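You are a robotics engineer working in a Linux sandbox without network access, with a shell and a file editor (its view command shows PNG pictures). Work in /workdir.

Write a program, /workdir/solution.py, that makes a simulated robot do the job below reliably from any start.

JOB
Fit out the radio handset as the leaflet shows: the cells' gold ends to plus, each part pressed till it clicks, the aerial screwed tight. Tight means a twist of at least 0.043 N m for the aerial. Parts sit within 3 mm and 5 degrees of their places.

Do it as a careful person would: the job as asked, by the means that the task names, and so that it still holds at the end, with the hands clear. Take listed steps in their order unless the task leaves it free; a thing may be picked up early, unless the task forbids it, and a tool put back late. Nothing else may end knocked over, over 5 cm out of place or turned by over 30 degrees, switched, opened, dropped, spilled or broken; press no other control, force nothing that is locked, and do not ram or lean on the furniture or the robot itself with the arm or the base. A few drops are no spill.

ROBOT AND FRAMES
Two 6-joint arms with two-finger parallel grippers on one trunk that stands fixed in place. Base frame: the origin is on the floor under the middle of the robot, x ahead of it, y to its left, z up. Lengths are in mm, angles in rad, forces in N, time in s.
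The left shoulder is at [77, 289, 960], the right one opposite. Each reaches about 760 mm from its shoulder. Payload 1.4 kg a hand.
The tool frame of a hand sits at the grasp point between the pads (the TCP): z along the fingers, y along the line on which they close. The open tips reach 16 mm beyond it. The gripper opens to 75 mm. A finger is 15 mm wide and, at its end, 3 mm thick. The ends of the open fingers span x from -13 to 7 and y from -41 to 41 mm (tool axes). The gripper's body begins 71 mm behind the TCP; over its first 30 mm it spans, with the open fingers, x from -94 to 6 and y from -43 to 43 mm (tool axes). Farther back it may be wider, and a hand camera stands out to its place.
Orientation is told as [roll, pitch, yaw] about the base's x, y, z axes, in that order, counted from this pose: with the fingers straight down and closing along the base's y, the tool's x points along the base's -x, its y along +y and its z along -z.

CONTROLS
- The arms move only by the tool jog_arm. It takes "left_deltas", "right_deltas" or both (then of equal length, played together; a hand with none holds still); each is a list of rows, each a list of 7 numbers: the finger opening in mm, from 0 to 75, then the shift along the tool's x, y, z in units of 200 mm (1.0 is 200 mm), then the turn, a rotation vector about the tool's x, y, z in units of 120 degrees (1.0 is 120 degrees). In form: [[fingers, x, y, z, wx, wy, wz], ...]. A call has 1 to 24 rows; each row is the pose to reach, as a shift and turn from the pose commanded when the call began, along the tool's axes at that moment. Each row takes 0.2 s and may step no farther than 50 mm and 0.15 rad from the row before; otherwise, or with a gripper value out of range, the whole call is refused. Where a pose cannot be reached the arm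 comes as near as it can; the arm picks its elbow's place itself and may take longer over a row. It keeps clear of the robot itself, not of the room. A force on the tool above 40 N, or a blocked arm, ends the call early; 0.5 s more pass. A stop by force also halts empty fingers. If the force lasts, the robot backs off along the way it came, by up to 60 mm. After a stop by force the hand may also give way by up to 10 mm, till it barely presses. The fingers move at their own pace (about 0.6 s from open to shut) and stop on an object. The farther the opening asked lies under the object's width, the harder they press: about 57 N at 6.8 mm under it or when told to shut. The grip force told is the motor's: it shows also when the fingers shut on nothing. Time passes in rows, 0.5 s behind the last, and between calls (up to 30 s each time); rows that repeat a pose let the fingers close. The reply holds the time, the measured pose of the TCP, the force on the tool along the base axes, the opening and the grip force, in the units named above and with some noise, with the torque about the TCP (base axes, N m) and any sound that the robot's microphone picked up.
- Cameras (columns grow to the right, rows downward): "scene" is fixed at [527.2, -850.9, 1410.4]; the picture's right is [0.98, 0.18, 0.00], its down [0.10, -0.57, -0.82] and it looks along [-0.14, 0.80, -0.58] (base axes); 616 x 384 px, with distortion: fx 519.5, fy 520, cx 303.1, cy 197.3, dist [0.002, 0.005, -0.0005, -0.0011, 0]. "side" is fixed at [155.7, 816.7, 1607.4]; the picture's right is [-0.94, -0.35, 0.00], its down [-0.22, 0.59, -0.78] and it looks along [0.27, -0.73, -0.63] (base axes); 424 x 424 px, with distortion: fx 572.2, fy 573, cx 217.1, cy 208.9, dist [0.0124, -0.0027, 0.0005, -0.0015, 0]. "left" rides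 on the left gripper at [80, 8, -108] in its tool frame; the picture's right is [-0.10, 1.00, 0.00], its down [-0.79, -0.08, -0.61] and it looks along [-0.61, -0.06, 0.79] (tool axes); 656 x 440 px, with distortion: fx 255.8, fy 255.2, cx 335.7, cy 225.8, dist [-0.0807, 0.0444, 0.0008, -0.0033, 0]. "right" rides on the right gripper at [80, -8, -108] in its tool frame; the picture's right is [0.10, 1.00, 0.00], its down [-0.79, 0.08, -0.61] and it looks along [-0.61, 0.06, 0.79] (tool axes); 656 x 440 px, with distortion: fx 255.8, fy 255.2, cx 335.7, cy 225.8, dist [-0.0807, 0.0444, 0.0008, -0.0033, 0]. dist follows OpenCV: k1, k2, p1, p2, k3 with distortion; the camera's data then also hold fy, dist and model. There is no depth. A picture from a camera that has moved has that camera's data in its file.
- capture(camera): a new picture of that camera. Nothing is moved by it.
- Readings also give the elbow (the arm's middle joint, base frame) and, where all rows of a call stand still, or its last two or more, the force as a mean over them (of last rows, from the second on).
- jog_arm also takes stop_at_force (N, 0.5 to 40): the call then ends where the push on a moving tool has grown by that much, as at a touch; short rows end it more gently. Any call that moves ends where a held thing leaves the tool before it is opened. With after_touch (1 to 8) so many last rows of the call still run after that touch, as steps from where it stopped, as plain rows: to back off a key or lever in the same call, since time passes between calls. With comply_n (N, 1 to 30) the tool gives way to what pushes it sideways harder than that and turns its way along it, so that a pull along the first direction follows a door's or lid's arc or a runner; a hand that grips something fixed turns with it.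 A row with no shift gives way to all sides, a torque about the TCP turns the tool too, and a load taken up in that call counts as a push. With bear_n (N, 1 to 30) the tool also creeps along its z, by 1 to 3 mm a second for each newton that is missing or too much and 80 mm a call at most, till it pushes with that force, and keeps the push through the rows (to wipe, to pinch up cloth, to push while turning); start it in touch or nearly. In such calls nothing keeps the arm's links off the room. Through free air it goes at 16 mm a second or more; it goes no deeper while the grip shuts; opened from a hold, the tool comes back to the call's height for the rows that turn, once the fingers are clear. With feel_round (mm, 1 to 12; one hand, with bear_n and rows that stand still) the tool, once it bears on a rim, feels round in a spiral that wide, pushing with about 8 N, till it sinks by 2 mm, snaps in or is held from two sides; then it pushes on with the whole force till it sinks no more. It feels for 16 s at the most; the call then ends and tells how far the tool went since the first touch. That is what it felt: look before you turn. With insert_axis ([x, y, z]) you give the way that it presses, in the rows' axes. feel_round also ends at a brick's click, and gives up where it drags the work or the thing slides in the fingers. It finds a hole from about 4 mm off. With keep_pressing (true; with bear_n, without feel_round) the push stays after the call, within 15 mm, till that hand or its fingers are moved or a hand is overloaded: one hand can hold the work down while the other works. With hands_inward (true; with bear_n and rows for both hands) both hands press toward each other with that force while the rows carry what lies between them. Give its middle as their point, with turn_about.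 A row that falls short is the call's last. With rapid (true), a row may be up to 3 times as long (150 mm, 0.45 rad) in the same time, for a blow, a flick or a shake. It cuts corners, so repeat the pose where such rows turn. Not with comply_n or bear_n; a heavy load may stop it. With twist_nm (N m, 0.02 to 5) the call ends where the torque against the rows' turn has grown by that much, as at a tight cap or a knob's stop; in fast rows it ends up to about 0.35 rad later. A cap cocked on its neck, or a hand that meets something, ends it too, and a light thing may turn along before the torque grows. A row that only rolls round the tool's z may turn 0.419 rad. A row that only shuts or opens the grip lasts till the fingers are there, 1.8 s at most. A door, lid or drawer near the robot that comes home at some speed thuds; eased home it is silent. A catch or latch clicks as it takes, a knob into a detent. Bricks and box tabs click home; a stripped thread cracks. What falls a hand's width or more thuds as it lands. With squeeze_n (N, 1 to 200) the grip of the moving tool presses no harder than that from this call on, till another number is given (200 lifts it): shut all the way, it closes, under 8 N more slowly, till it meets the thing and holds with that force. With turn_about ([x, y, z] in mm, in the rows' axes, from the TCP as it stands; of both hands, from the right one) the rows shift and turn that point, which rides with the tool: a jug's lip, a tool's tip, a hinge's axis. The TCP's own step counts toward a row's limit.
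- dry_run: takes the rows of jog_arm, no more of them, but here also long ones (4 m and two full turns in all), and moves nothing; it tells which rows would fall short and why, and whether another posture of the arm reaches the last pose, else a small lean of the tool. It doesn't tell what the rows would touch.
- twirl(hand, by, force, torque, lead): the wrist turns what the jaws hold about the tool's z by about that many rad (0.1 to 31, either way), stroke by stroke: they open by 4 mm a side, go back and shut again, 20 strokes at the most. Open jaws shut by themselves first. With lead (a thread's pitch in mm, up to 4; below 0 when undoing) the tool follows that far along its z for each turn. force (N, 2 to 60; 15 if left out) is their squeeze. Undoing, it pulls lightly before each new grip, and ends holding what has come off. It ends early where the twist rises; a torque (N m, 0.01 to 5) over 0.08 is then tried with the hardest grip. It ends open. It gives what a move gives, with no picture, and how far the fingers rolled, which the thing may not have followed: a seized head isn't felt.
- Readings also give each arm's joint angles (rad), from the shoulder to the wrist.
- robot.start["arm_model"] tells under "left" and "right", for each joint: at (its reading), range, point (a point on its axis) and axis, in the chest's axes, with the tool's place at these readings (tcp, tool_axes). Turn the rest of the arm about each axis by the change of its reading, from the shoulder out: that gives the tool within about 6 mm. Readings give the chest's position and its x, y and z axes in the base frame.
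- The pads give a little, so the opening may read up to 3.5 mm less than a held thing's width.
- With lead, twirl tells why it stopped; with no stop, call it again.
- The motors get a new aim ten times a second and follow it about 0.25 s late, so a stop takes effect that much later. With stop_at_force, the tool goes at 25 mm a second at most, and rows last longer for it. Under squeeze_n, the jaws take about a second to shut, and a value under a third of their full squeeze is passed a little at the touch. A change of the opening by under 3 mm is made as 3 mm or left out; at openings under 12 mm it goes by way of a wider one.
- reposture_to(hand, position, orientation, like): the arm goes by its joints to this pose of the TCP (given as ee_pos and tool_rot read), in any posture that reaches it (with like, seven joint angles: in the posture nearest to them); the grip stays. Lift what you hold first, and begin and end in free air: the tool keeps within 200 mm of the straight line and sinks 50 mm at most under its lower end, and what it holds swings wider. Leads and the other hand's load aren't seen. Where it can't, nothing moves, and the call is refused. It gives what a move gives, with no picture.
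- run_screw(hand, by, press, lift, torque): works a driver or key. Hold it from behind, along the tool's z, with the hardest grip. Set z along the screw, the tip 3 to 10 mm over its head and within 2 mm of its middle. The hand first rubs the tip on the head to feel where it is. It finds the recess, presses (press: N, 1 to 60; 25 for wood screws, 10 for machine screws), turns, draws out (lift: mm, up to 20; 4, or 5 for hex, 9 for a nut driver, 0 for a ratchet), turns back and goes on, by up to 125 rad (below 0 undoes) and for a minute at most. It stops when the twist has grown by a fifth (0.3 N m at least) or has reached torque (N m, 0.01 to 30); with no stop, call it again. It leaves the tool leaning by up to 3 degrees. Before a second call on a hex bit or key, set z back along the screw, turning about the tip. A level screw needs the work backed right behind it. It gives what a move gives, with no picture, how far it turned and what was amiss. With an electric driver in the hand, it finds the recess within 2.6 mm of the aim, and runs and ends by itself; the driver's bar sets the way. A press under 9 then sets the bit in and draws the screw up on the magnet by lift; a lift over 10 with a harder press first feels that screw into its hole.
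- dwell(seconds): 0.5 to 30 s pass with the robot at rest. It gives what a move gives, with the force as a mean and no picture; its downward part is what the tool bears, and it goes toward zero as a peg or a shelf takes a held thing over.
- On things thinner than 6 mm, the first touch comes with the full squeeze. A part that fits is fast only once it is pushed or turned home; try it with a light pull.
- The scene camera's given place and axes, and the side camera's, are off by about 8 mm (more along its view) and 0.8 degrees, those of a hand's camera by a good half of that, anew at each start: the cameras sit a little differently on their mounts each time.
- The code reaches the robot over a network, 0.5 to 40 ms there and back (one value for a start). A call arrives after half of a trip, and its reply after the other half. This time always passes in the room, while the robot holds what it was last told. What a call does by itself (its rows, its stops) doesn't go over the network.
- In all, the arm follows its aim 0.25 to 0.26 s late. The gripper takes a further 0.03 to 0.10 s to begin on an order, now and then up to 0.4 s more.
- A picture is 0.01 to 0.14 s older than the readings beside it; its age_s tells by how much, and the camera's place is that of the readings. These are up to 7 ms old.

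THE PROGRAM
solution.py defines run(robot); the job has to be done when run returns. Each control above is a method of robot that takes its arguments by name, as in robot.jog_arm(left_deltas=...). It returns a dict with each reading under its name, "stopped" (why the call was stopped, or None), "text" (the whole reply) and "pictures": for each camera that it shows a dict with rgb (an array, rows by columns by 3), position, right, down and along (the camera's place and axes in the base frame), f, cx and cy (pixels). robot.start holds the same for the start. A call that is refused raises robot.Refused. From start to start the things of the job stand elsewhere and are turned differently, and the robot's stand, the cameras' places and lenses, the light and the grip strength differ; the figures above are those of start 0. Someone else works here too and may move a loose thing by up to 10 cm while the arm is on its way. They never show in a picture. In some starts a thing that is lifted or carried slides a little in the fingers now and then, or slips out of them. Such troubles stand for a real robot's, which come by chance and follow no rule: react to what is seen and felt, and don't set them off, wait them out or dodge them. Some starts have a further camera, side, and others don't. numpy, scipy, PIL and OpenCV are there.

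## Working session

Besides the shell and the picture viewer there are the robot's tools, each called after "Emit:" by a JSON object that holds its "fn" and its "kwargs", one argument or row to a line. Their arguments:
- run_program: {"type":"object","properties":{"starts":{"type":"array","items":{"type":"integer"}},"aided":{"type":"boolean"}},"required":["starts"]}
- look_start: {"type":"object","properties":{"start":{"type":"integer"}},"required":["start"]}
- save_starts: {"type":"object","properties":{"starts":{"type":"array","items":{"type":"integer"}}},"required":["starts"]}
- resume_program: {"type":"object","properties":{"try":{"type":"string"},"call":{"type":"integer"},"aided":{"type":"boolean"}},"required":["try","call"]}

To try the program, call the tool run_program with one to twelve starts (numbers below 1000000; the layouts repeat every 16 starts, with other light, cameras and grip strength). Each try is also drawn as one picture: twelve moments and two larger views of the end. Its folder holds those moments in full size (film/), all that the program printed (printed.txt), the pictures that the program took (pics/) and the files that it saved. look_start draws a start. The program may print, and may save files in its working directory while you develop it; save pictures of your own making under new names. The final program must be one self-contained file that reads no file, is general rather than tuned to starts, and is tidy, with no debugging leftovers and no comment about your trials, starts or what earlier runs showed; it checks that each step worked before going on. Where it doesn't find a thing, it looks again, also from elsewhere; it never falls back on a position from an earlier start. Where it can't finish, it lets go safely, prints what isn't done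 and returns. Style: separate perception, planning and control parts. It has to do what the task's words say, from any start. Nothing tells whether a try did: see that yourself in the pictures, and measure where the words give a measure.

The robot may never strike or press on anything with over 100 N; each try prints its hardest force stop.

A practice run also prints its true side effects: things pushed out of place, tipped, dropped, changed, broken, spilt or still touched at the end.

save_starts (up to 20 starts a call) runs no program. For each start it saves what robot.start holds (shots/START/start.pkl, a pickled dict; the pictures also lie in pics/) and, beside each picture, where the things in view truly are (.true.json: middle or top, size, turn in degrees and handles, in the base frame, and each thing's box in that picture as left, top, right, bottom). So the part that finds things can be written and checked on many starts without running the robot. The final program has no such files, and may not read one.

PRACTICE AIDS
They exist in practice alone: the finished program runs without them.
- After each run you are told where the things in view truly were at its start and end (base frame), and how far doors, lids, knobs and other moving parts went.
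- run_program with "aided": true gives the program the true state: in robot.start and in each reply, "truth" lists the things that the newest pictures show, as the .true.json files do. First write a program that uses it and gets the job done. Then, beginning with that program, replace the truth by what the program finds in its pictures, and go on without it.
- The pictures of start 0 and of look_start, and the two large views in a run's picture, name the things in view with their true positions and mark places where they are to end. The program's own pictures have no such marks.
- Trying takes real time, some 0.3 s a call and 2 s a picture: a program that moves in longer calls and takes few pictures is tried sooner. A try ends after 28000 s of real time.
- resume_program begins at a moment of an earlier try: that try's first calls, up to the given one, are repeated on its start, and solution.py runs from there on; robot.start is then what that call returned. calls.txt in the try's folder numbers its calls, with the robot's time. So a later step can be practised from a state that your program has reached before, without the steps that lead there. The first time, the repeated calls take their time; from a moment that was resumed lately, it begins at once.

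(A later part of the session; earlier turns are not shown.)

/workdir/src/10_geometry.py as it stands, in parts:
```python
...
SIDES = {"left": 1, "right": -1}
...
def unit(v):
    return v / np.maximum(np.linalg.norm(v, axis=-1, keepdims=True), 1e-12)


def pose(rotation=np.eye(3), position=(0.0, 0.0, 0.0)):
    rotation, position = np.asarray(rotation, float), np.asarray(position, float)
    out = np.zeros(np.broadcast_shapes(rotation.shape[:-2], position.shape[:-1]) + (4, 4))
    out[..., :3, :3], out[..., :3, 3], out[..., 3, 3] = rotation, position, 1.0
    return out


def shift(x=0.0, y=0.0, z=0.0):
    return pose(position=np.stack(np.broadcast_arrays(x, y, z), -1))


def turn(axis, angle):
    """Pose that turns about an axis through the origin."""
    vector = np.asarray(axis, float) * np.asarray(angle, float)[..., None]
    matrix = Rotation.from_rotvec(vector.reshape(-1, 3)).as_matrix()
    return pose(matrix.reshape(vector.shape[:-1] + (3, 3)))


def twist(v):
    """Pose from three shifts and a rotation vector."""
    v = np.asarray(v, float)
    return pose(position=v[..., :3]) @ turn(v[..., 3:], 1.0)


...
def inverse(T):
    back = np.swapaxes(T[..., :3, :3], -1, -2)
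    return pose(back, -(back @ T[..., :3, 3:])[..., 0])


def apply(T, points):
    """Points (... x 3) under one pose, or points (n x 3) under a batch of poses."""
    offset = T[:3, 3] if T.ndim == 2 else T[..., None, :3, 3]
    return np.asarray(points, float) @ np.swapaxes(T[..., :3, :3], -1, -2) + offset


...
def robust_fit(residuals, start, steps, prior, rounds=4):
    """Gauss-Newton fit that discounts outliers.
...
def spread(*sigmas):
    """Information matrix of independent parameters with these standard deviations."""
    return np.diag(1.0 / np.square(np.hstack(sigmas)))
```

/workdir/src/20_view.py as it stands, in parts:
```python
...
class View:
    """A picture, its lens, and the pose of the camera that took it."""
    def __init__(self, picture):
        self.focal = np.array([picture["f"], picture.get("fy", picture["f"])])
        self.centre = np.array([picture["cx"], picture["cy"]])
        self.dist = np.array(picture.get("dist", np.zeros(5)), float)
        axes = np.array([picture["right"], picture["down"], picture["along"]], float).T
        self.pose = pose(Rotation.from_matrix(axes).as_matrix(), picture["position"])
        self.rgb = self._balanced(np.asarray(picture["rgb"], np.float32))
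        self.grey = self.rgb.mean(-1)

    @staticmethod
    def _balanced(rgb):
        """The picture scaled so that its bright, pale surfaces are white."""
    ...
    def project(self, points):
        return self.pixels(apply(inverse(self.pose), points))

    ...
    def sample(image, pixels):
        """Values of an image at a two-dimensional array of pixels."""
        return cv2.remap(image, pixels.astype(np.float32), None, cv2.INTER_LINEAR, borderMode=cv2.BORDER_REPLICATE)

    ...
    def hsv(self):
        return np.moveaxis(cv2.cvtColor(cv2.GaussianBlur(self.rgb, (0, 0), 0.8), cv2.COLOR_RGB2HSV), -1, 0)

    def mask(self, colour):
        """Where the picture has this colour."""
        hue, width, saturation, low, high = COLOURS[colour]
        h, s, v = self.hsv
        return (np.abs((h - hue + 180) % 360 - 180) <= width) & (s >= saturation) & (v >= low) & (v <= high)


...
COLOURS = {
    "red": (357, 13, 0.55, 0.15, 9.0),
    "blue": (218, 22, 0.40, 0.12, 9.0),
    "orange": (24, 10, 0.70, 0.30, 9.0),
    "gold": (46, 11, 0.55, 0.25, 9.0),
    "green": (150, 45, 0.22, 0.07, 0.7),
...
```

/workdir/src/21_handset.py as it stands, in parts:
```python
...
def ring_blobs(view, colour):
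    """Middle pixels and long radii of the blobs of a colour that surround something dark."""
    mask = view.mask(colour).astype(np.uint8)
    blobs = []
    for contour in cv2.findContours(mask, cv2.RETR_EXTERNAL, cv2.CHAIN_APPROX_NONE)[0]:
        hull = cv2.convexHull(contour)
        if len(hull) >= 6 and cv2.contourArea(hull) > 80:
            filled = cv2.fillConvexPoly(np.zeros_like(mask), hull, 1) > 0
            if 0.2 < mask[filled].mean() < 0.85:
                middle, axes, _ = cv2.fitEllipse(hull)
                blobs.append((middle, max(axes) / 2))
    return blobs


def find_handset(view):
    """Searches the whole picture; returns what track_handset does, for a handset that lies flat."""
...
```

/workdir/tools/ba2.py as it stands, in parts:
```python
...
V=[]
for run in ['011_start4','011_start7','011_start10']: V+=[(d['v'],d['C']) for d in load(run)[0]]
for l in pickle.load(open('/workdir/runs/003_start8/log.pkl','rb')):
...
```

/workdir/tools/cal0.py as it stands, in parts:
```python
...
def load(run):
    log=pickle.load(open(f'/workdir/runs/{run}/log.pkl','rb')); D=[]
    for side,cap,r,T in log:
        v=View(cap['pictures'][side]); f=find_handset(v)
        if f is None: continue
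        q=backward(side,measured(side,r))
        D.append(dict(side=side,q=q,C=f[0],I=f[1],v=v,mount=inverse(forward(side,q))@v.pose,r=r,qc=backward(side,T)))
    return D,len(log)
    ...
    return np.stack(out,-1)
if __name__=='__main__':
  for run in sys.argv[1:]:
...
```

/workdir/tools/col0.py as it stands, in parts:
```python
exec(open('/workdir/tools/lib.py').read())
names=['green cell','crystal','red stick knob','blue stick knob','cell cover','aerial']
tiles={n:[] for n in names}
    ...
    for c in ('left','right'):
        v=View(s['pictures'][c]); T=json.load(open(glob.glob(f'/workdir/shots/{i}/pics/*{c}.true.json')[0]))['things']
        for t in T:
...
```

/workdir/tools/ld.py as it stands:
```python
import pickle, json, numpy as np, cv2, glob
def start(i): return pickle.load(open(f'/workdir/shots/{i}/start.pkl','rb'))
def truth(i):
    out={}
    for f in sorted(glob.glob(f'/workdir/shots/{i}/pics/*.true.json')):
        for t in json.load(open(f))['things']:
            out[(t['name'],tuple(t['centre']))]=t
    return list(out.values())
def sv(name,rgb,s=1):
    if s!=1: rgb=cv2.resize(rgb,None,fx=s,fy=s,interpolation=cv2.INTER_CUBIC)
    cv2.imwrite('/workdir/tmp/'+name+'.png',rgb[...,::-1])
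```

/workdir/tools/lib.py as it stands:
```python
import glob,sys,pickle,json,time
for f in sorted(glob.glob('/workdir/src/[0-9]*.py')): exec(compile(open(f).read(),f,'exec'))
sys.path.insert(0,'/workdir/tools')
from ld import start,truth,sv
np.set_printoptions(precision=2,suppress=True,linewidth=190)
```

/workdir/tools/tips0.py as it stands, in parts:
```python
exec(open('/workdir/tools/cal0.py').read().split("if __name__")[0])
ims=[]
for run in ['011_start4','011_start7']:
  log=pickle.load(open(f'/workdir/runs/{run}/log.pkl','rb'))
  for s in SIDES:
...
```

View /workdir/tmp/a.png

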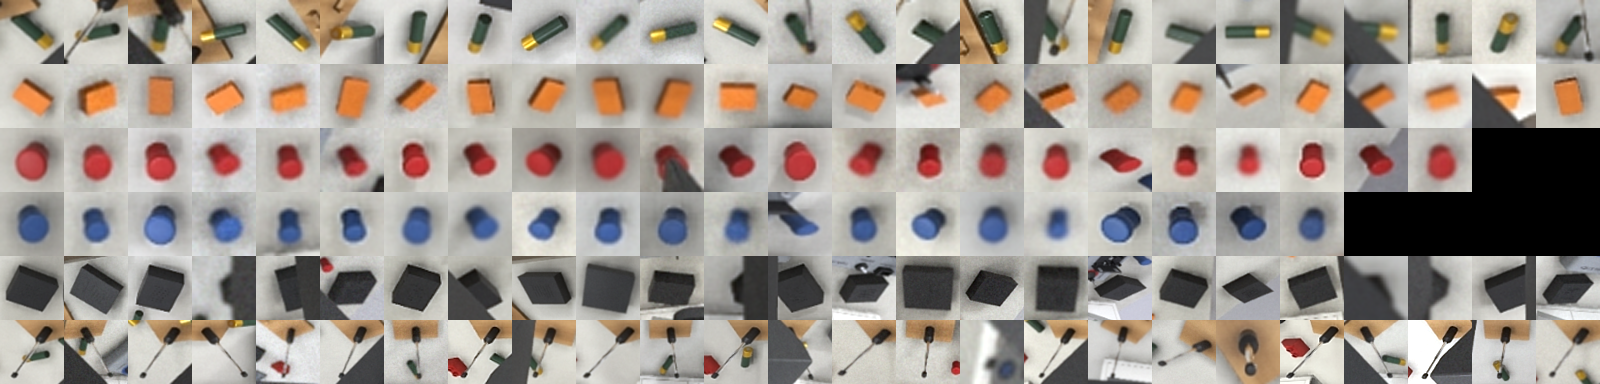

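View /workdir/tmp/b.png

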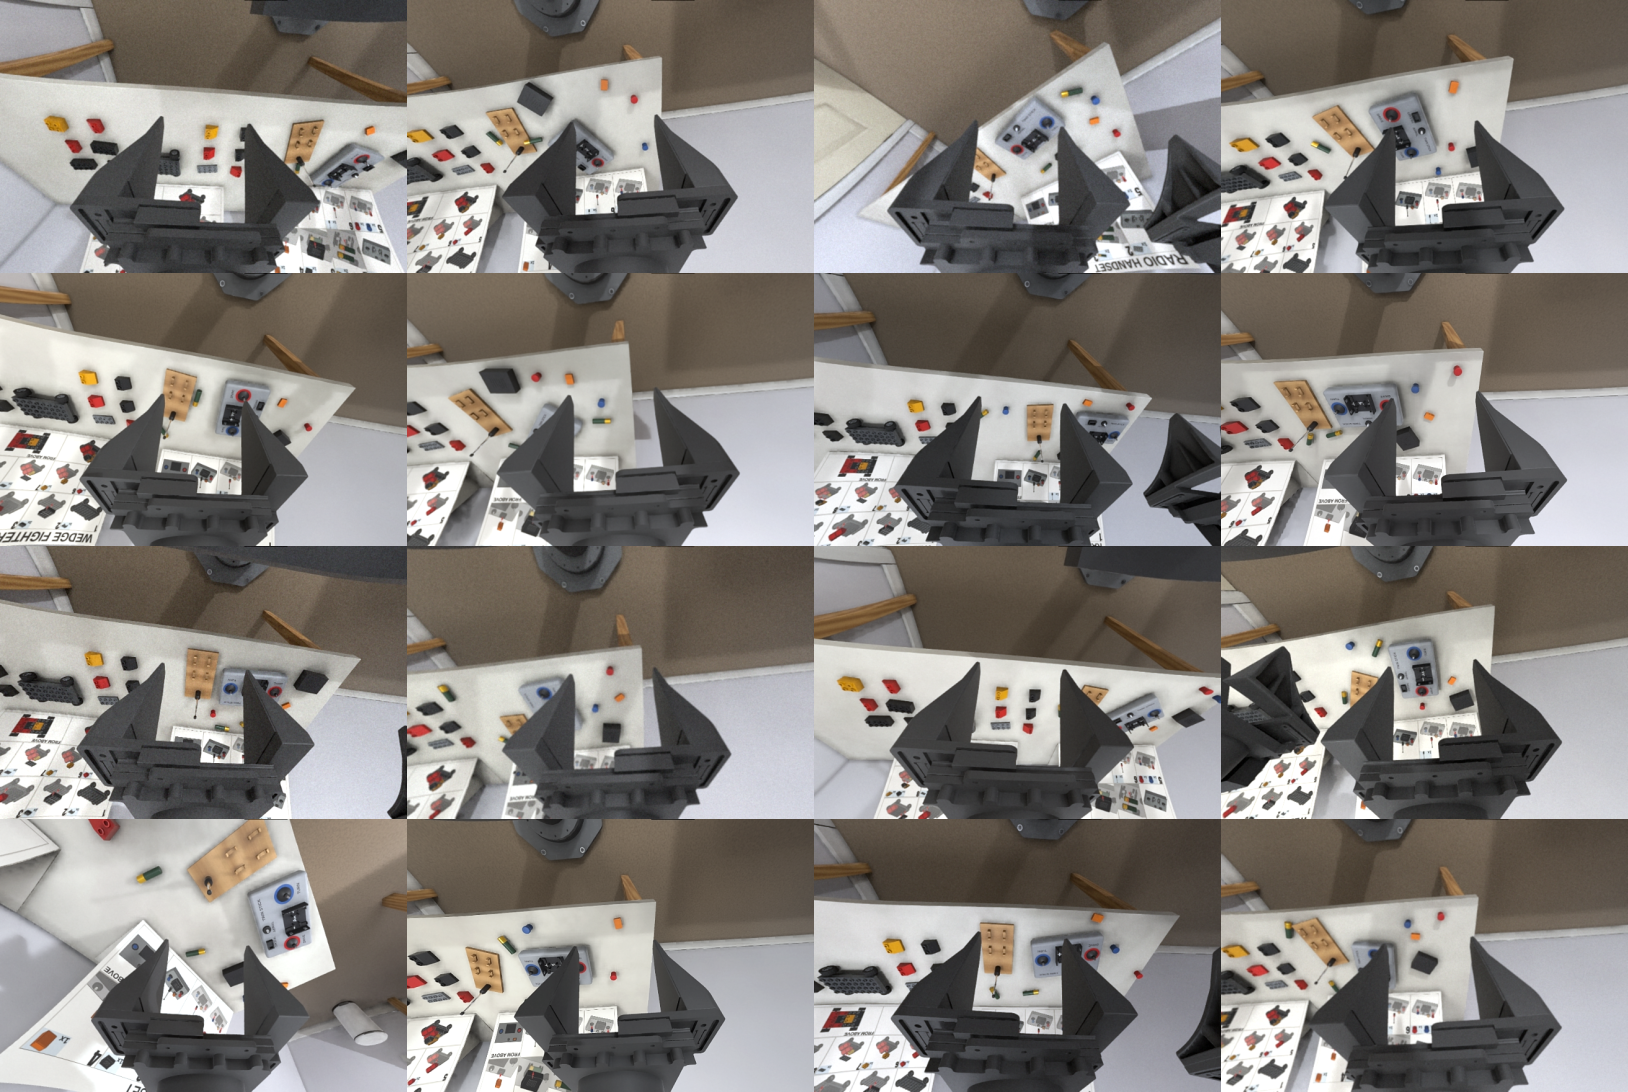

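```bash
cd /workdir; cat > tools/parts0.py <<'E'
exec(open('/workdir/tools/lib.py').read())
def tiles(run,idx,name,half=30,n=8):
    log=pickle.load(open(f'/workdir/runs/{run}/log.pkl','rb')); out=[]
    for l in log:
        cap=[x for x in l if isinstance(x,dict) and x.get('pictures')][0]
        for c,p in cap['pictures'].items(): out.append(View(p))
    return out
V=tiles('010_start12',0,'')
print(len(V))
M=[np.clip(v.rgb*200,0,255).astype(np.uint8) for v in V if v.rgb.shape[1]==656]
M=[cv2.putText(cv2.resize(m,None,fx=.5,fy=.5,interpolation=cv2.INTER_AREA),str(i),(5,20),0,.6,(255,255,0),2) for i,m in enumerate(M)]
M+=[M[0]*0]*(-len(M)%5)
sv('a',np.vstack([np.hstack(M[k:k+5]) for k in range(0,len(M),5)]))
E
python3 tools/parts0.py
```

```text
11
```

View /workdir/tmp/a.png

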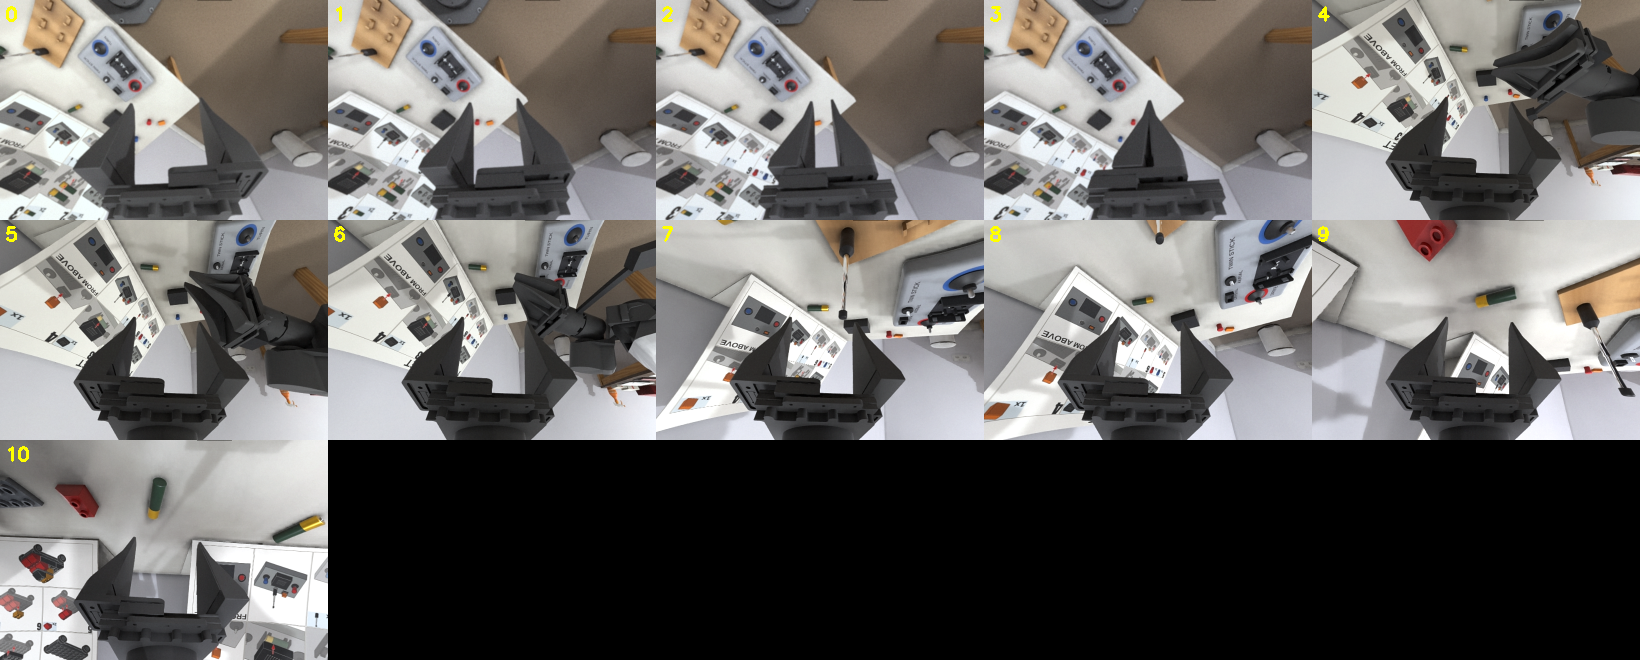

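```bash
cd /workdir; cat >> tools/parts0.py <<'E'
f=lambda im,s:cv2.resize((np.clip(im/1.2,0,1)**.7*255).astype(np.uint8),None,fx=s,fy=s,interpolation=cv2.INTER_CUBIC)
a=f(V[7].rgb[0:220,330:430],4); b=f(V[9].rgb[140:360,530:650],4); c=f(V[10].rgb[110:220,535:655],4); d=f(V[9].rgb[100:210,310:430],4)
sv('a',np.hstack([a,b,np.vstack([c,d])]))
E
python3 tools/parts0.py
```

```text
11
```

View /workdir/tmp/a.png

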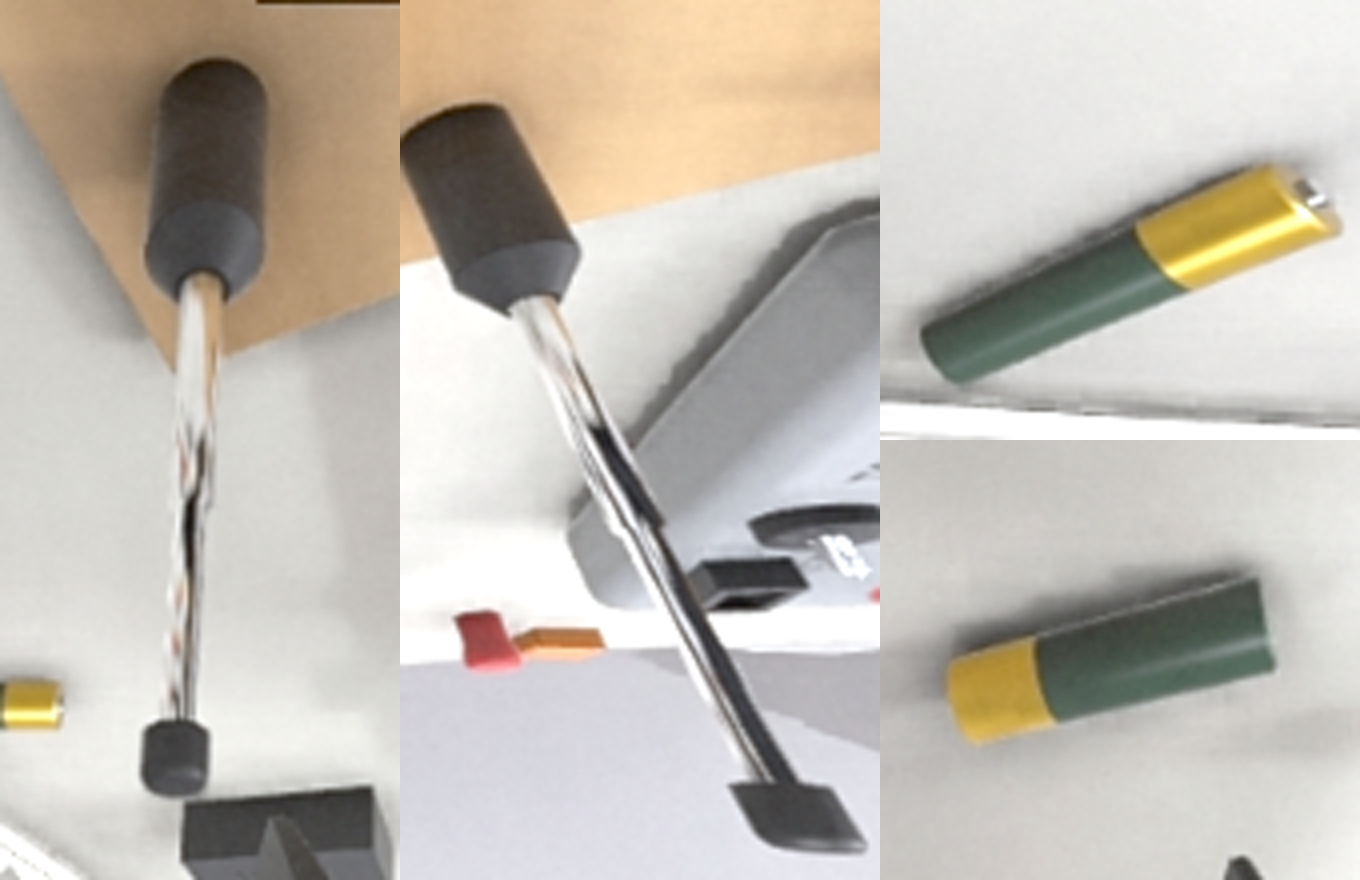

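```bash
cd /workdir; cat > src/23_outline.py <<'E'
# ======================================================================================
# Perception: outlines of the parts
# ======================================================================================

def lathe(*rings):
    """Points of a round solid about z, from the heights and radii of its rings."""
    angles = np.linspace(0, 2 * np.pi, 28, endpoint=False)
    return np.vstack([np.stack([r * np.cos(angles), r * np.sin(angles), np.full(len(angles), z)], -1)
                      for z, r in rings])


def block(*spans):
    """Corners of a box from its span along each axis."""
    return np.array(list(itertools.product(*spans)), float)


def outline(view, T, pieces, hidden=None):
    """Points on the visible outline of convex pieces at pose T.

    Yields for each piece its colour, the points in the part's frame, their pixels, and the
    outward directions in the picture."""
    shown = [view.project(apply(T, points)) for _, points in pieces]
    corners = [cv2.convexHull(p.astype(np.float32), returnPoints=False)[:, 0] for p in shown]
    hulls = [p[c].astype(np.float32) for p, c in zip(shown, corners)]
    for index, (colour, points) in enumerate(pieces):
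        ring = np.append(corners[index], corners[index][0])
        sides = np.diff(shown[index][ring], axis=0)
        run = np.append(0, np.cumsum(np.linalg.norm(sides, axis=1)))
        count = int(np.clip(run[-1] / 3, 12, 70))
        at = (np.arange(count) + 0.5) * run[-1] / count
        places = np.stack([np.interp(at, run, points[ring, k]) for k in range(3)], -1)
        outward = unit(sides[np.clip(np.searchsorted(run, at) - 1, 0, len(sides) - 1)][:, ::-1] * (1, -1))
        pixels = view.project(apply(T, places))
        keep = view.inside(pixels, 4)
        for hull in hulls[:index] + hulls[index + 1:]:
            keep &= [cv2.pointPolygonTest(hull, tuple(p), True) < -1 for p in (pixels + 1.5 * outward).tolist()]
        if hidden is not None:
            keep &= view.sample(hidden, pixels[None])[0] == 0
        if keep.any():
            yield colour, places[keep], pixels[keep], outward[keep]


def edge_offsets(view, colour, pixels, outward, reach):
    """How far out from each pixel a patch of this colour ends; NaN where it does not nearby."""
    steps = np.arange(-reach - 2, reach + 2.1, 0.5)
    inside = view.sample(view.mask(colour), pixels[:, None] + outward[:, None] * steps[:, None]) > 127
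    ends = inside[:, :-5] & inside[:, 2:-3] & ~inside[:, 3:-2] & ~inside[:, 5:]
    middles = steps[2:-3] + 0.25
    offsets, found = middles[np.where(ends, np.abs(middles), np.inf).argmin(1)], ends.any(1)
    window = np.linspace(-2.5, 2.5, 11)
    for _ in range(3):
        rgb = view.sample(view.rgb, pixels[:, None] + outward[:, None] * (offsets[:, None] + window)[..., None])
        beyond = rgb[:, -2:].mean(1, keepdims=True)
        contrast = rgb[:, :2].mean(1, keepdims=True) - beyond
        strength = np.maximum((contrast ** 2).sum(-1), 1e-6)
        share = np.clip(((rgb - beyond) * contrast).sum(-1) / strength, 0, 1)
        offsets = offsets + 5.5 * (share.mean(1) - 0.5)
    return np.where(found & (strength[:, 0] > 0.03), offsets, np.nan)


def fit_outline(views, pieces, guess, prior, reach):
    """Moves a part from a guessed pose till its outline meets the edges in the views.

    prior is the information on a twist in the axes of the views' frame, about the part's origin;
    reach is how many mm the guess may be off. Returns the pose, the share of the outline that
    met an edge, and the information gained."""
    anchor = pose(position=guess[:3, 3])

    def moved(xs):
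        return anchor @ twist(xs) @ inverse(anchor) @ guess

    x = np.zeros(6)
    for millimetres in (reach, reach / 2, 1.5, 1.0):
        edges, sought = [], 0
        for view in views:
            zoom = view.focal[0] / np.linalg.norm(view.pose[:3, 3] - guess[:3, 3])
            for colour, places, pixels, outward in outline(view, moved(x), pieces, view.hidden):
                offsets = edge_offsets(view, colour, pixels, outward, np.ceil(max(2.0, millimetres * zoom)))
                good = ~np.isnan(offsets)
                edges.append((view, places[good], (pixels + offsets[:, None] * outward)[good], outward[good]))
                sought += len(good)
        if sum(len(edge[1]) for edge in edges) < 8:
            return guess, 0.0, np.zeros((6, 6))

        def residuals(xs):
            poses = moved(xs)
            return np.hstack([((view.project(apply(poses, places)) - pixels) * outward).sum(-1) / 0.5
                              for view, places, pixels, outward in edges])

        x, information, errors = robust_fit(residuals, x, [0.01] * 3 + [1e-4] * 3, prior, rounds=3)
    return moved(x), (np.abs(errors) < 2.5).sum() / sought, information


E
python3 - <<'E'
s=open('/workdir/src/20_view.py').read()
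s=s.replace('''        self.grey = self.rgb.mean(-1)
''','''        self.grey = self.rgb.mean(-1)
        self.hidden = None
        self._masks = {}
''')
s=s.replace('''        """Where the picture has this colour."""
        hue, width, saturation, low, high = COLOURS[colour]
        h, s, v = self.hsv
        return (np.abs((h - hue + 180) % 360 - 180) <= width) & (s >= saturation) & (v >= low) & (v <= high)
''','''        """255 where the picture has this colour, else 0."""
        if colour not in self._masks:
            hue, width, saturation, low, high = COLOURS[colour]
            h, s, v = self.hsv
            match = (np.abs((h - hue + 180) % 360 - 180) <= width) & (s >= saturation) & (v >= low) & (v <= high)
            self._masks[colour] = np.uint8(255) * match
        return self._masks[colour]
''')
open('/workdir/src/20_view.py','w').write(s)
s=open('/workdir/src/21_handset.py').read()
s=s.replace("mask = view.mask(colour).astype(np.uint8)","mask = view.mask(colour)").replace("0.2 < mask[filled].mean() < 0.85","0.2 < mask[filled].mean() / 255 < 0.85")
open('/workdir/src/21_handset.py','w').write(s)
E
cat > tools/dims.py <<'E'
exec(open('/workdir/tools/cal0.py').read().split("if __name__")[0])
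from scipy.optimize import least_squares
def shapes(name,d):
    if 'knob' in name: return [(name.split()[0],lathe((0,d[0]),(d[3],d[0]))),(name.split()[0],lathe((d[2],d[1]),(d[3]-d[4],d[1]),(d[3],d[1]-d[4])))]
    if 'cover' in name: return [('black',block((-d[0]/2,d[0]/2),(-d[1]/2,d[1]/2),(0,d[2])))]
    if 'crystal' in name: return [('orange',block((-d[0]/2,d[0]/2),(-d[1]/2,d[1]/2),(0,d[2])))]
    if 'green' in name: return [('green',lathe((-d[1]/2,d[0]),(8,d[0]))[:,[2,0,1]]+[0,0,7]),('gold',lathe((8,d[0]),(d[1]/2,d[0]))[:,[2,0,1]]+[0,0,7])]
    if 'aerial' in name: return [('black',lathe((0,d[0]),(d[1],d[0]),(d[2],3.5))),('black',lathe((d[3],d[4]),(d[5]-1,d[4]),(d[5],d[4]-1)))]
D0={'red stick knob':[6.5,9,12,20,1],'blue stick knob':[6.5,9,12,20,1],'cell cover':[65,54,22.5],'crystal':[16,24,8],'green cell':[7,49],'aerial':[7.5,24,29,94,3.5,100]}
def draw(v,T,pcs,z=4,h=32):
    c=v.project(apply(T,np.vstack([p for _,p in pcs]))); m=((c.min(0)+c.max(0))/2).astype(int); h=int(np.ptp(c,axis=0).max()/2+8); z=200/(2*h)
    M=np.array([[z,0,-(m[0]-h)*z],[0,z,-(m[1]-h)*z]]); im=cv2.warpAffine((np.clip(v.rgb/1.2,0,1)**.7*255).astype(np.uint8),M,(200,200),flags=cv2.INTER_CUBIC)
    for col,pl,px,o in outline(v,T,pcs,v.hidden):
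        e=edge_offsets(v,col,px,o,2)
        for p,k in zip(px,e): cv2.circle(im,tuple((M@np.r_[p,1]).round().astype(int).tolist()),1,(0,255,0) if abs(k)<1 else (255,0,255),-1)
    return im
if __name__=='__main__':
  rows=[]
  for run,i in (('011_start4',4),('011_start7',7),('011_start10',10)):
    D,_=load(run); TT=truth(i); h=[t for t in TT if 'handset' in t['name']][0]
    Hi=inverse(shift(h['centre'][0],h['centre'][1],740)@turn(Z,np.radians(h['yaw'])))
    V=[]
    for d in D:
        v=d['v']; v.pose=d['C']; v.hidden=np.zeros(v.grey.shape,np.uint8); v.hidden[185:,130:560]=255
        if np.sqrt(np.trace(np.linalg.inv(d['I'])[3:,3:]))<.012: V.append(v)
    row=[]
    for t in TT:
        if t['name'] not in D0: continue
        d=np.array(D0[t['name']],float); best=None
        for flip in ((0,180) if 'green' in t['name'] else (0,)):
            T=Hi@shift(t['centre'][0],t['centre'][1],748 if t['name']=='aerial' else 740)@turn(Z,np.radians(t['yaw']+flip))
            W=[v for v in V if v.inside(v.project(T[:3,3]),25) and v.project(T[:3,3])[1]<170]; W=sorted(W,key=lambda v:np.linalg.norm(v.pose[:3,3]-T[:3,3]))[:14]
            if len(W)<3: continue
            r=fit_outline(W,shapes(t['name'],d),T,spread([5]*3,[1e-3]*2,.1),4)
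            if best is None or r[1]>best[1]: best=r
        if best is None: continue
        T=best[0]; Ts=[fit_outline([v],shapes(t['name'],d),T,spread([2,2,1e-2],[1e-3]*2,.01),2)[0] for v in W]
        def cost(d):
            o=[]
            for v,Tv in zip(W,Ts):
                for col,pl,px,ow in outline(v,Tv,shapes(t['name'],d),v.hidden):
                    e=edge_offsets(v,col,px,ow,3); o.append(e[~np.isnan(e)])
            o=np.concatenate(o); return np.mean(np.minimum(o**2,1))
        for it in range(3):
            for k in range(len(d)):
                s=np.linspace(-1,1,7)*(2 if d[k]>10 else .8)/(1+it*.5); c=[cost(d+np.eye(len(d))[k]*a) for a in s]; a=np.polyfit(s,c,2)
                if a[0]>0: d[k]+=np.clip(-a[1]/2/a[0],s[0],s[-1])
            Ts=[fit_outline([v],shapes(t['name'],d),Tv,spread([2,2,1e-2],[1e-3]*2,.01),2)[0] for v,Tv in zip(W,Ts)]
        print(i,t['name'],len(W),round(best[1],2),(inverse(Hi)@T)[:3,3],t['centre'],d,round(cost(d)**.5,2),np.std([x[:2,3] for x in Ts],0))
        row.append(draw(W[0],Ts[0],shapes(t['name'],d)))
    rows.append(np.hstack(row+[row[0]*0]*(7-len(row))))
  sv('a',np.vstack(rows))
E
time python3 tools/dims.py
```

```text
4 green cell 11 0.62 [ 615.13 -225.15  736.13] [612.0, -224.0, 747.0] [ 7.47 48.66] 0.37 [0.8 0.5]
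4 green cell 14 0.59 [ 463.74 -131.35  738.8 ] [464.0, -132.0, 747.0] [ 6.84 49.33] 0.29 [0.38 0.19]
4 cell cover 14 0.98 [569.85 140.47 739.73] [570.0, 140.0, 752.0] [64.81 53.8  22.6 ] 0.22 [0.4  0.29]
4 crystal 14 0.28 [432.78  95.47 740.58] [433.0, 95.0, 744.0] [15.19 23.85  7.89] 0.41 [0.66 0.55]
4 red stick knob 13 0.87 [494.42 205.73 738.99] [495.0, 205.0, 750.0] [ 7.23  8.62 12.   20.33  0.63] 0.29 [0.59 0.73]
4 blue stick knob 9 0.91 [660.76 228.45 739.25] [660.0, 227.0, 750.0] [ 7.37  8.72 14.33 20.2   1.08] 0.13 [1.51 1.26]
4 aerial 13 0.93 [ 528.18 -192.32  747.32] [527.0, -192.0, 798.0] [  7.33  26.12  30.15  94.24   3.39 100.05] 0.23 [0.61 0.39]
7 green cell 14 0.57 [573.19 -97.37 738.79] [571.0, -97.0, 747.0] [ 6.89 48.73] 0.41 [1.39 0.46]
7 green cell 14 0.37 [ 593.66 -185.76  738.09] [590.0, -185.0, 747.0] [ 6.62 51.63] 0.38 [1.14 1.65]
7 cell cover 14 0.94 [594.17 117.61 739.12] [594.0, 117.0, 752.0] [64.69 53.63 22.5 ] 0.29 [0.4  0.51]
7 crystal 14 0.56 [518.52 187.69 738.02] [519.0, 188.0, 744.0] [15.54 23.63  8.06] 0.44 [0.33 0.25]
7 red stick knob 14 0.85 [390.09 254.88 738.76] [392.0, 255.0, 750.0] [ 7.24  8.65 14.33 20.31  1.  ] 0.25 [0.41 0.34]
7 blue stick knob 14 0.86 [429.07 160.66 739.03] [430.0, 161.0, 750.0] [ 7.08  8.85 15.76 19.98  0.67] 0.31 [0.18 0.15]
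7 aerial 14 0.92 [ 527.31 -132.92  747.5 ] [525.0, -133.0, 798.0] [  7.24  26.18  29.    94.25   3.32 100.03] 0.21 [0.3  0.25]
10 green cell 8 0.44 [ 513.12 -336.18  740.73] [513.0, -336.0, 747.0] [ 6.85 48.68] 0.37 [0.69 0.66]
10 green cell 14 0.39 [ 635.23 -264.56  739.41] [636.0, -264.0, 747.0] [ 6.91 49.04] 0.54 [0.85 0.43]
10 cell cover 10 0.95 [511.86 110.19 738.47] [511.0, 108.0, 752.0] [65.05 54.14 22.34] 0.28 [0.25 0.68]
10 crystal 14 0.78 [588.86  44.74 737.27] [587.0, 43.0, 744.0] [16.13 23.25  7.76] 0.34 [1.2  0.69]
10 red stick knob 14 0.9 [392.8   60.88 738.35] [393.0, 60.0, 750.0] [ 7.11  8.74 15.28 20.18  0.75] 0.22 [0.4  0.26]
10 blue stick knob 6 0.88 [420.47 128.19 738.33] [421.0, 126.0, 750.0] [ 7.24  8.81 14.96 20.24  0.97] 0.31 [0.48 0.24]
10 aerial 12 0.94 [ 541.2  -273.37  748.35] [541.0, -274.0, 798.0] [  7.23  26.17  29.    94.47   3.23 100.12] 0.24 [0.64 0.36]
real	0m38.737s
user	0m34.799s
sys	0m1.597s
```

View /workdir/tmp/a.png

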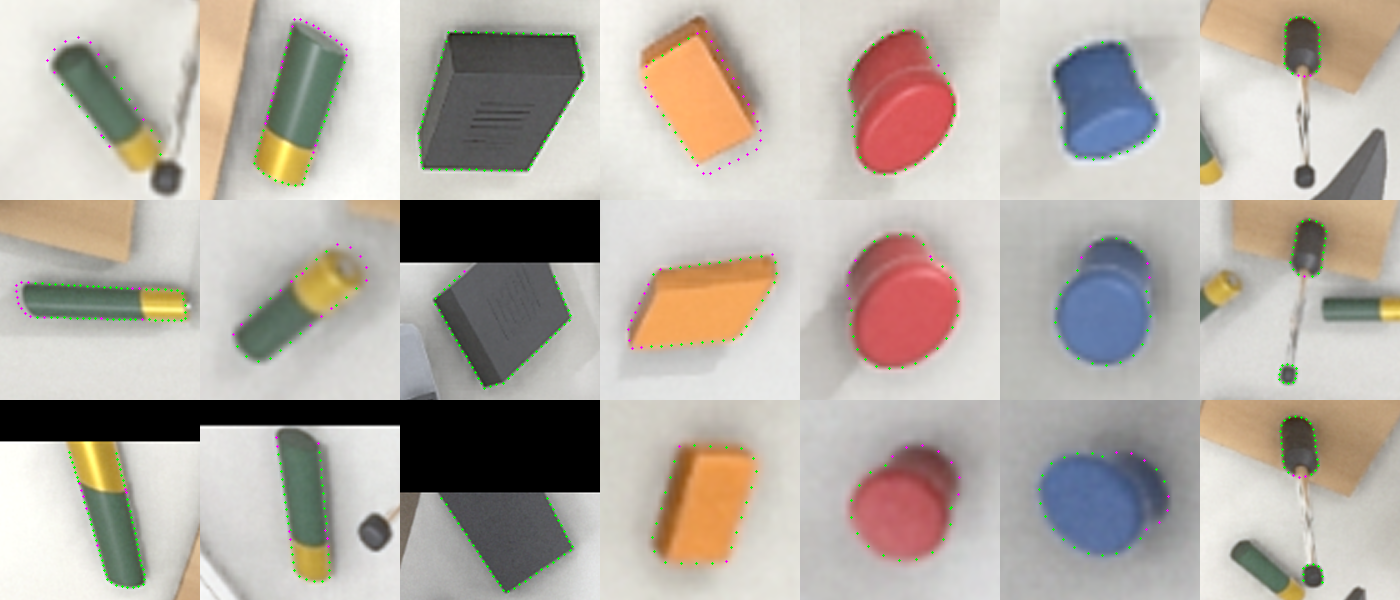

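```bash
cd /workdir; cat > tools/col1.py <<'E'
exec(open('/workdir/tools/lib.py').read())
S={}
loose={'orange':('crystal',27,15,.3),'red':('red stick knob',357,20,.3),'blue':('blue stick knob',220,30,.25),'gold':('green cell',46,12,.35),'green':('green cell',150,60,.1),'wood':('cell holder',32,15,.25),'black':('cell cover',0,180,0),'ybrick':('yellow two-by-two sloped brick',45,20,.3),'hs':('radio handset',220,180,0)}
for i in range(16):
    s=start(i)
    for c in ('left','right'):
        v=View(s['pictures'][c]); T=json.load(open(glob.glob(f'/workdir/shots/{i}/pics/*{c}.true.json')[0]))['things']
        for k,(n,hue,w,sat) in loose.items():
          for t in T:
            if t['name']==n and 'box' in t:
                l,tp,r,b=t['box']; H,Sa,V=v.hsv[:,max(tp,0):b+1,max(l,0):r+1]
                m=(abs((H-hue+180)%360-180)<w)&(Sa>sat)
                if k=='black': m&=V<.55
                if k=='hs': m&=(V>.4)&(V<.9)&(Sa<.25)
                m=cv2.erode(m.astype(np.uint8),np.ones((3,3)))>0
                if m.sum()>10: S.setdefault(k,[]).append([np.percentile((x[m]-hue+180)%360-180+hue if j==0 else x[m],[10,50,90]) for j,x in enumerate((H,Sa,V))])
for k,a in S.items():
    a=np.array(a); print(k,len(a))
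    for j,n in enumerate('HSV'): print('   ',n,'lo10',np.percentile(a[:,j,0],[0,10]),'med',np.percentile(a[:,j,1],[0,10,50,90,100]),'hi90',np.percentile(a[:,j,2],[90,100]))
E
python3 tools/col1.py
```

```text
Traceback (most recent call last):
  File "/workdir/tools/col1.py", line 15, in <module>
    m=cv2.erode(m.astype(np.uint8),np.ones((3,3)))>0
      ~~~~~~~~~^^^^^^^^^^^^^^^^^^^^^^^^^^^^^^^^^^^
cv2.error: OpenCV(4.12.0) /io/opencv/modules/imgproc/src/morph.dispatch.cpp:1025: error: (-215:Assertion failed) !src.empty() in function 'erode'
```

```bash
cd /workdir; sed -i 's/^                m=(abs/                if H.size==0: continue\n                m=(abs/' tools/col1.py; python3 tools/col1.py
```

```text
orange 28
    H lo10 [23.12 23.47] med [23.7  24.18 25.05 25.71 27.46] hi90 [26.34 29.35]
    S lo10 [0.37 0.47] med [0.6  0.65 0.71 0.74 0.77] hi90 [0.79 0.83]
    V lo10 [0.58 0.65] med [0.87 1.   1.09 1.18 1.25] hi90 [1.24 1.28]
red 23
    H lo10 [358.12 358.52] med [359.4  359.54 360.09 361.18 362.9 ] hi90 [364.03 365.97]
    S lo10 [0.45 0.53] med [0.56 0.62 0.67 0.69 0.71] hi90 [0.73 0.76]
    V lo10 [0.39 0.45] med [0.53 0.65 0.85 0.94 0.95] hi90 [1.01 1.02]
blue 24
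    H lo10 [218.92 219.3 ] med [219.9  220.07 220.6  221.69 222.03] hi90 [222.53 222.77]
    S lo10 [0.39 0.44] med [0.47 0.49 0.53 0.56 0.57] hi90 [0.59 0.62]
    V lo10 [0.28 0.37] med [0.36 0.47 0.73 0.83 0.93] hi90 [0.89 0.98]
gold 42
    H lo10 [36.6  39.56] med [40.76 42.05 43.48 44.9  46.41] hi90 [47.64 49.39]
    S lo10 [0.46 0.49] med [0.51 0.59 0.66 0.7  0.72] hi90 [0.78 0.8 ]
    V lo10 [0.41 0.63] med [0.59 0.77 0.87 1.02 1.14] hi90 [1.21 1.36]
green 46
    H lo10 [109.87 120.45] med [119.29 128.09 135.47 143.75 147.02] hi90 [150.7  156.41]
    S lo10 [0.13 0.15] med [0.14 0.18 0.23 0.25 0.26] hi90 [0.27 0.29]
    V lo10 [0.26 0.29] med [0.32 0.34 0.4  0.44 0.48] hi90 [0.53 0.56]
black 30
    H lo10 [-153.54 -149.63] med [-137.91 -126.76  -88.76   30.64   71.2 ] hi90 [ 88.84 146.77]
    S lo10 [0.01 0.01] med [0.02 0.03 0.04 0.06 0.06] hi90 [0.1  0.14]
    V lo10 [0.15 0.17] med [0.21 0.24 0.28 0.33 0.38] hi90 [0.36 0.4 ]
hs 32
    H lo10 [46.96 48.78] med [207.85 209.86 215.73 220.1  221.52] hi90 [383.95 392.59]
    S lo10 [0.01 0.01] med [0.03 0.05 0.06 0.09 0.1 ] hi90 [0.11 0.24]
    V lo10 [0.41 0.47] med [0.67 0.69 0.72 0.75 0.76] hi90 [0.87 0.87]
ybrick 21
    H lo10 [30.69 35.94] med [32.23 38.18 39.19 39.93 40.22] hi90 [41.13 41.28]
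    S lo10 [0.43 0.59] med [0.47 0.73 0.8  0.82 0.83] hi90 [0.87 0.9 ]
    V lo10 [0.6  0.65] med [0.88 0.9  1.01 1.11 1.16] hi90 [1.24 1.33]
wood 20
    H lo10 [28.95 29.13] med [30.01 30.37 30.99 31.72 32.56] hi90 [33.15 33.71]
    S lo10 [0.36 0.38] med [0.39 0.42 0.45 0.46 0.47] hi90 [0.51 0.53]
    V lo10 [0.57 0.63] med [0.8  0.82 0.89 0.96 1.  ] hi90 [1.06 1.13]
```

```bash
cd /workdir; python3 - <<'E'
exec(open('/workdir/tools/lib.py').read())
for run in ['011_start4','011_start10']:
  log=pickle.load(open(f'/workdir/runs/{run}/log.pkl','rb'))
  for s in SIDES:
    W=[];F=[]
    for sd,c,r,T in log:
        if sd!=s: continue
        p=c['pictures'][s]; v=View(p); W.append((p['rgb']/np.maximum(v.rgb,1e-3))[100,300]); 
        f=find_handset(v)
        if f: v.pose=f[0]; uv=v.project(np.array([[35,20,30.]])); F.append(np.r_[v.sample(cv2.blur(p['rgb'],(5,5)),uv[None])[0,0],p['rgb'].mean()])
    W=np.array(W);F=np.array(F); print(run,s,'white',W.mean(0),W.std(0),(W[:,0]/W[:,2]).std(),'face',F.mean(0),F.std(0),np.corrcoef(F[:,0],F[:,3])[0,1],(F[:,0]/F[:,2]).std())
log=pickle.load(open('runs/003_start8/log.pkl','rb'))
for l in log:
    p=l[1]['pictures']['left']; v=View(p); print((p['rgb']/np.maximum(v.rgb,1e-3))[100,300],p['rgb'].mean().round(),end='; ')
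E
```

```text
011_start4 left white [137.31 129.94 117.9 ] [8.09 7.82 8.18] 0.029918237 face [107.94 105.37 101.89  85.42] [ 8.01  7.8   7.44 12.4 ] 0.45901169621378585 0.004465381271711933
011_start4 right white [163.91 151.6  137.63] [9.83 9.25 8.77] 0.027837804 face [120.82 115.36 111.33 105.01] [11.09 10.66 10.38 10.79] -0.16423155382902116 0.00434576875467021
011_start10 left white [171.85 162.97 151.78] [8.51 8.05 7.86] 0.016440919 face [139.19 136.31 135.81 105.36] [ 7.98  7.93  7.7  11.58] -0.1117768352068182 0.004050953750125133
011_start10 right white [170.83 154.75 140.23] [8.11 7.35 6.53] 0.019854872 face [127.42 118.97 115.03 104.52] [11.83 11.39 10.97 11.27] -0.20746949505285459 0.005942544474111302
[155.6  140.7  129.04] 98.0; [151.16 137.   123.72] 92.0; [181.04 167.38 157.56] 105.0; [149.84 136.8  123.4 ] 88.0; [156.36 143.34 128.96] 88.0; [175.76 161.4  147.08] 103.0; [166.56 152.52 136.64] 109.0; [164.54 151.32 137.2 ] 112.0; [169.08 156.24 143.16] 106.0; [180.56 167.08 154.08] 116.0; [170.32 158.68 148.88] 108.0; [168.24 156.24 149.08] 106.0; [163.72 150.92 138.08] 103.0; [154.24 142.44 133.24] 100.0; [163.84 151.4  140.92] 105.0; [168.2  155.08 141.88] 103.0; [160.08 148.16 137.96] 112.0; [159.92 148.4  141.2 ] 116.0; [183.16 168.76 155.08] 99.0; [174.24 161.84 153.28] 122.0; [160.24 148.68 142.32] 105.0; [163.82 150.76 137.68] 107.0; [172.16 159.08 149.48] 120.0; [170.28 156.64 145.88] 119.0; 
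```

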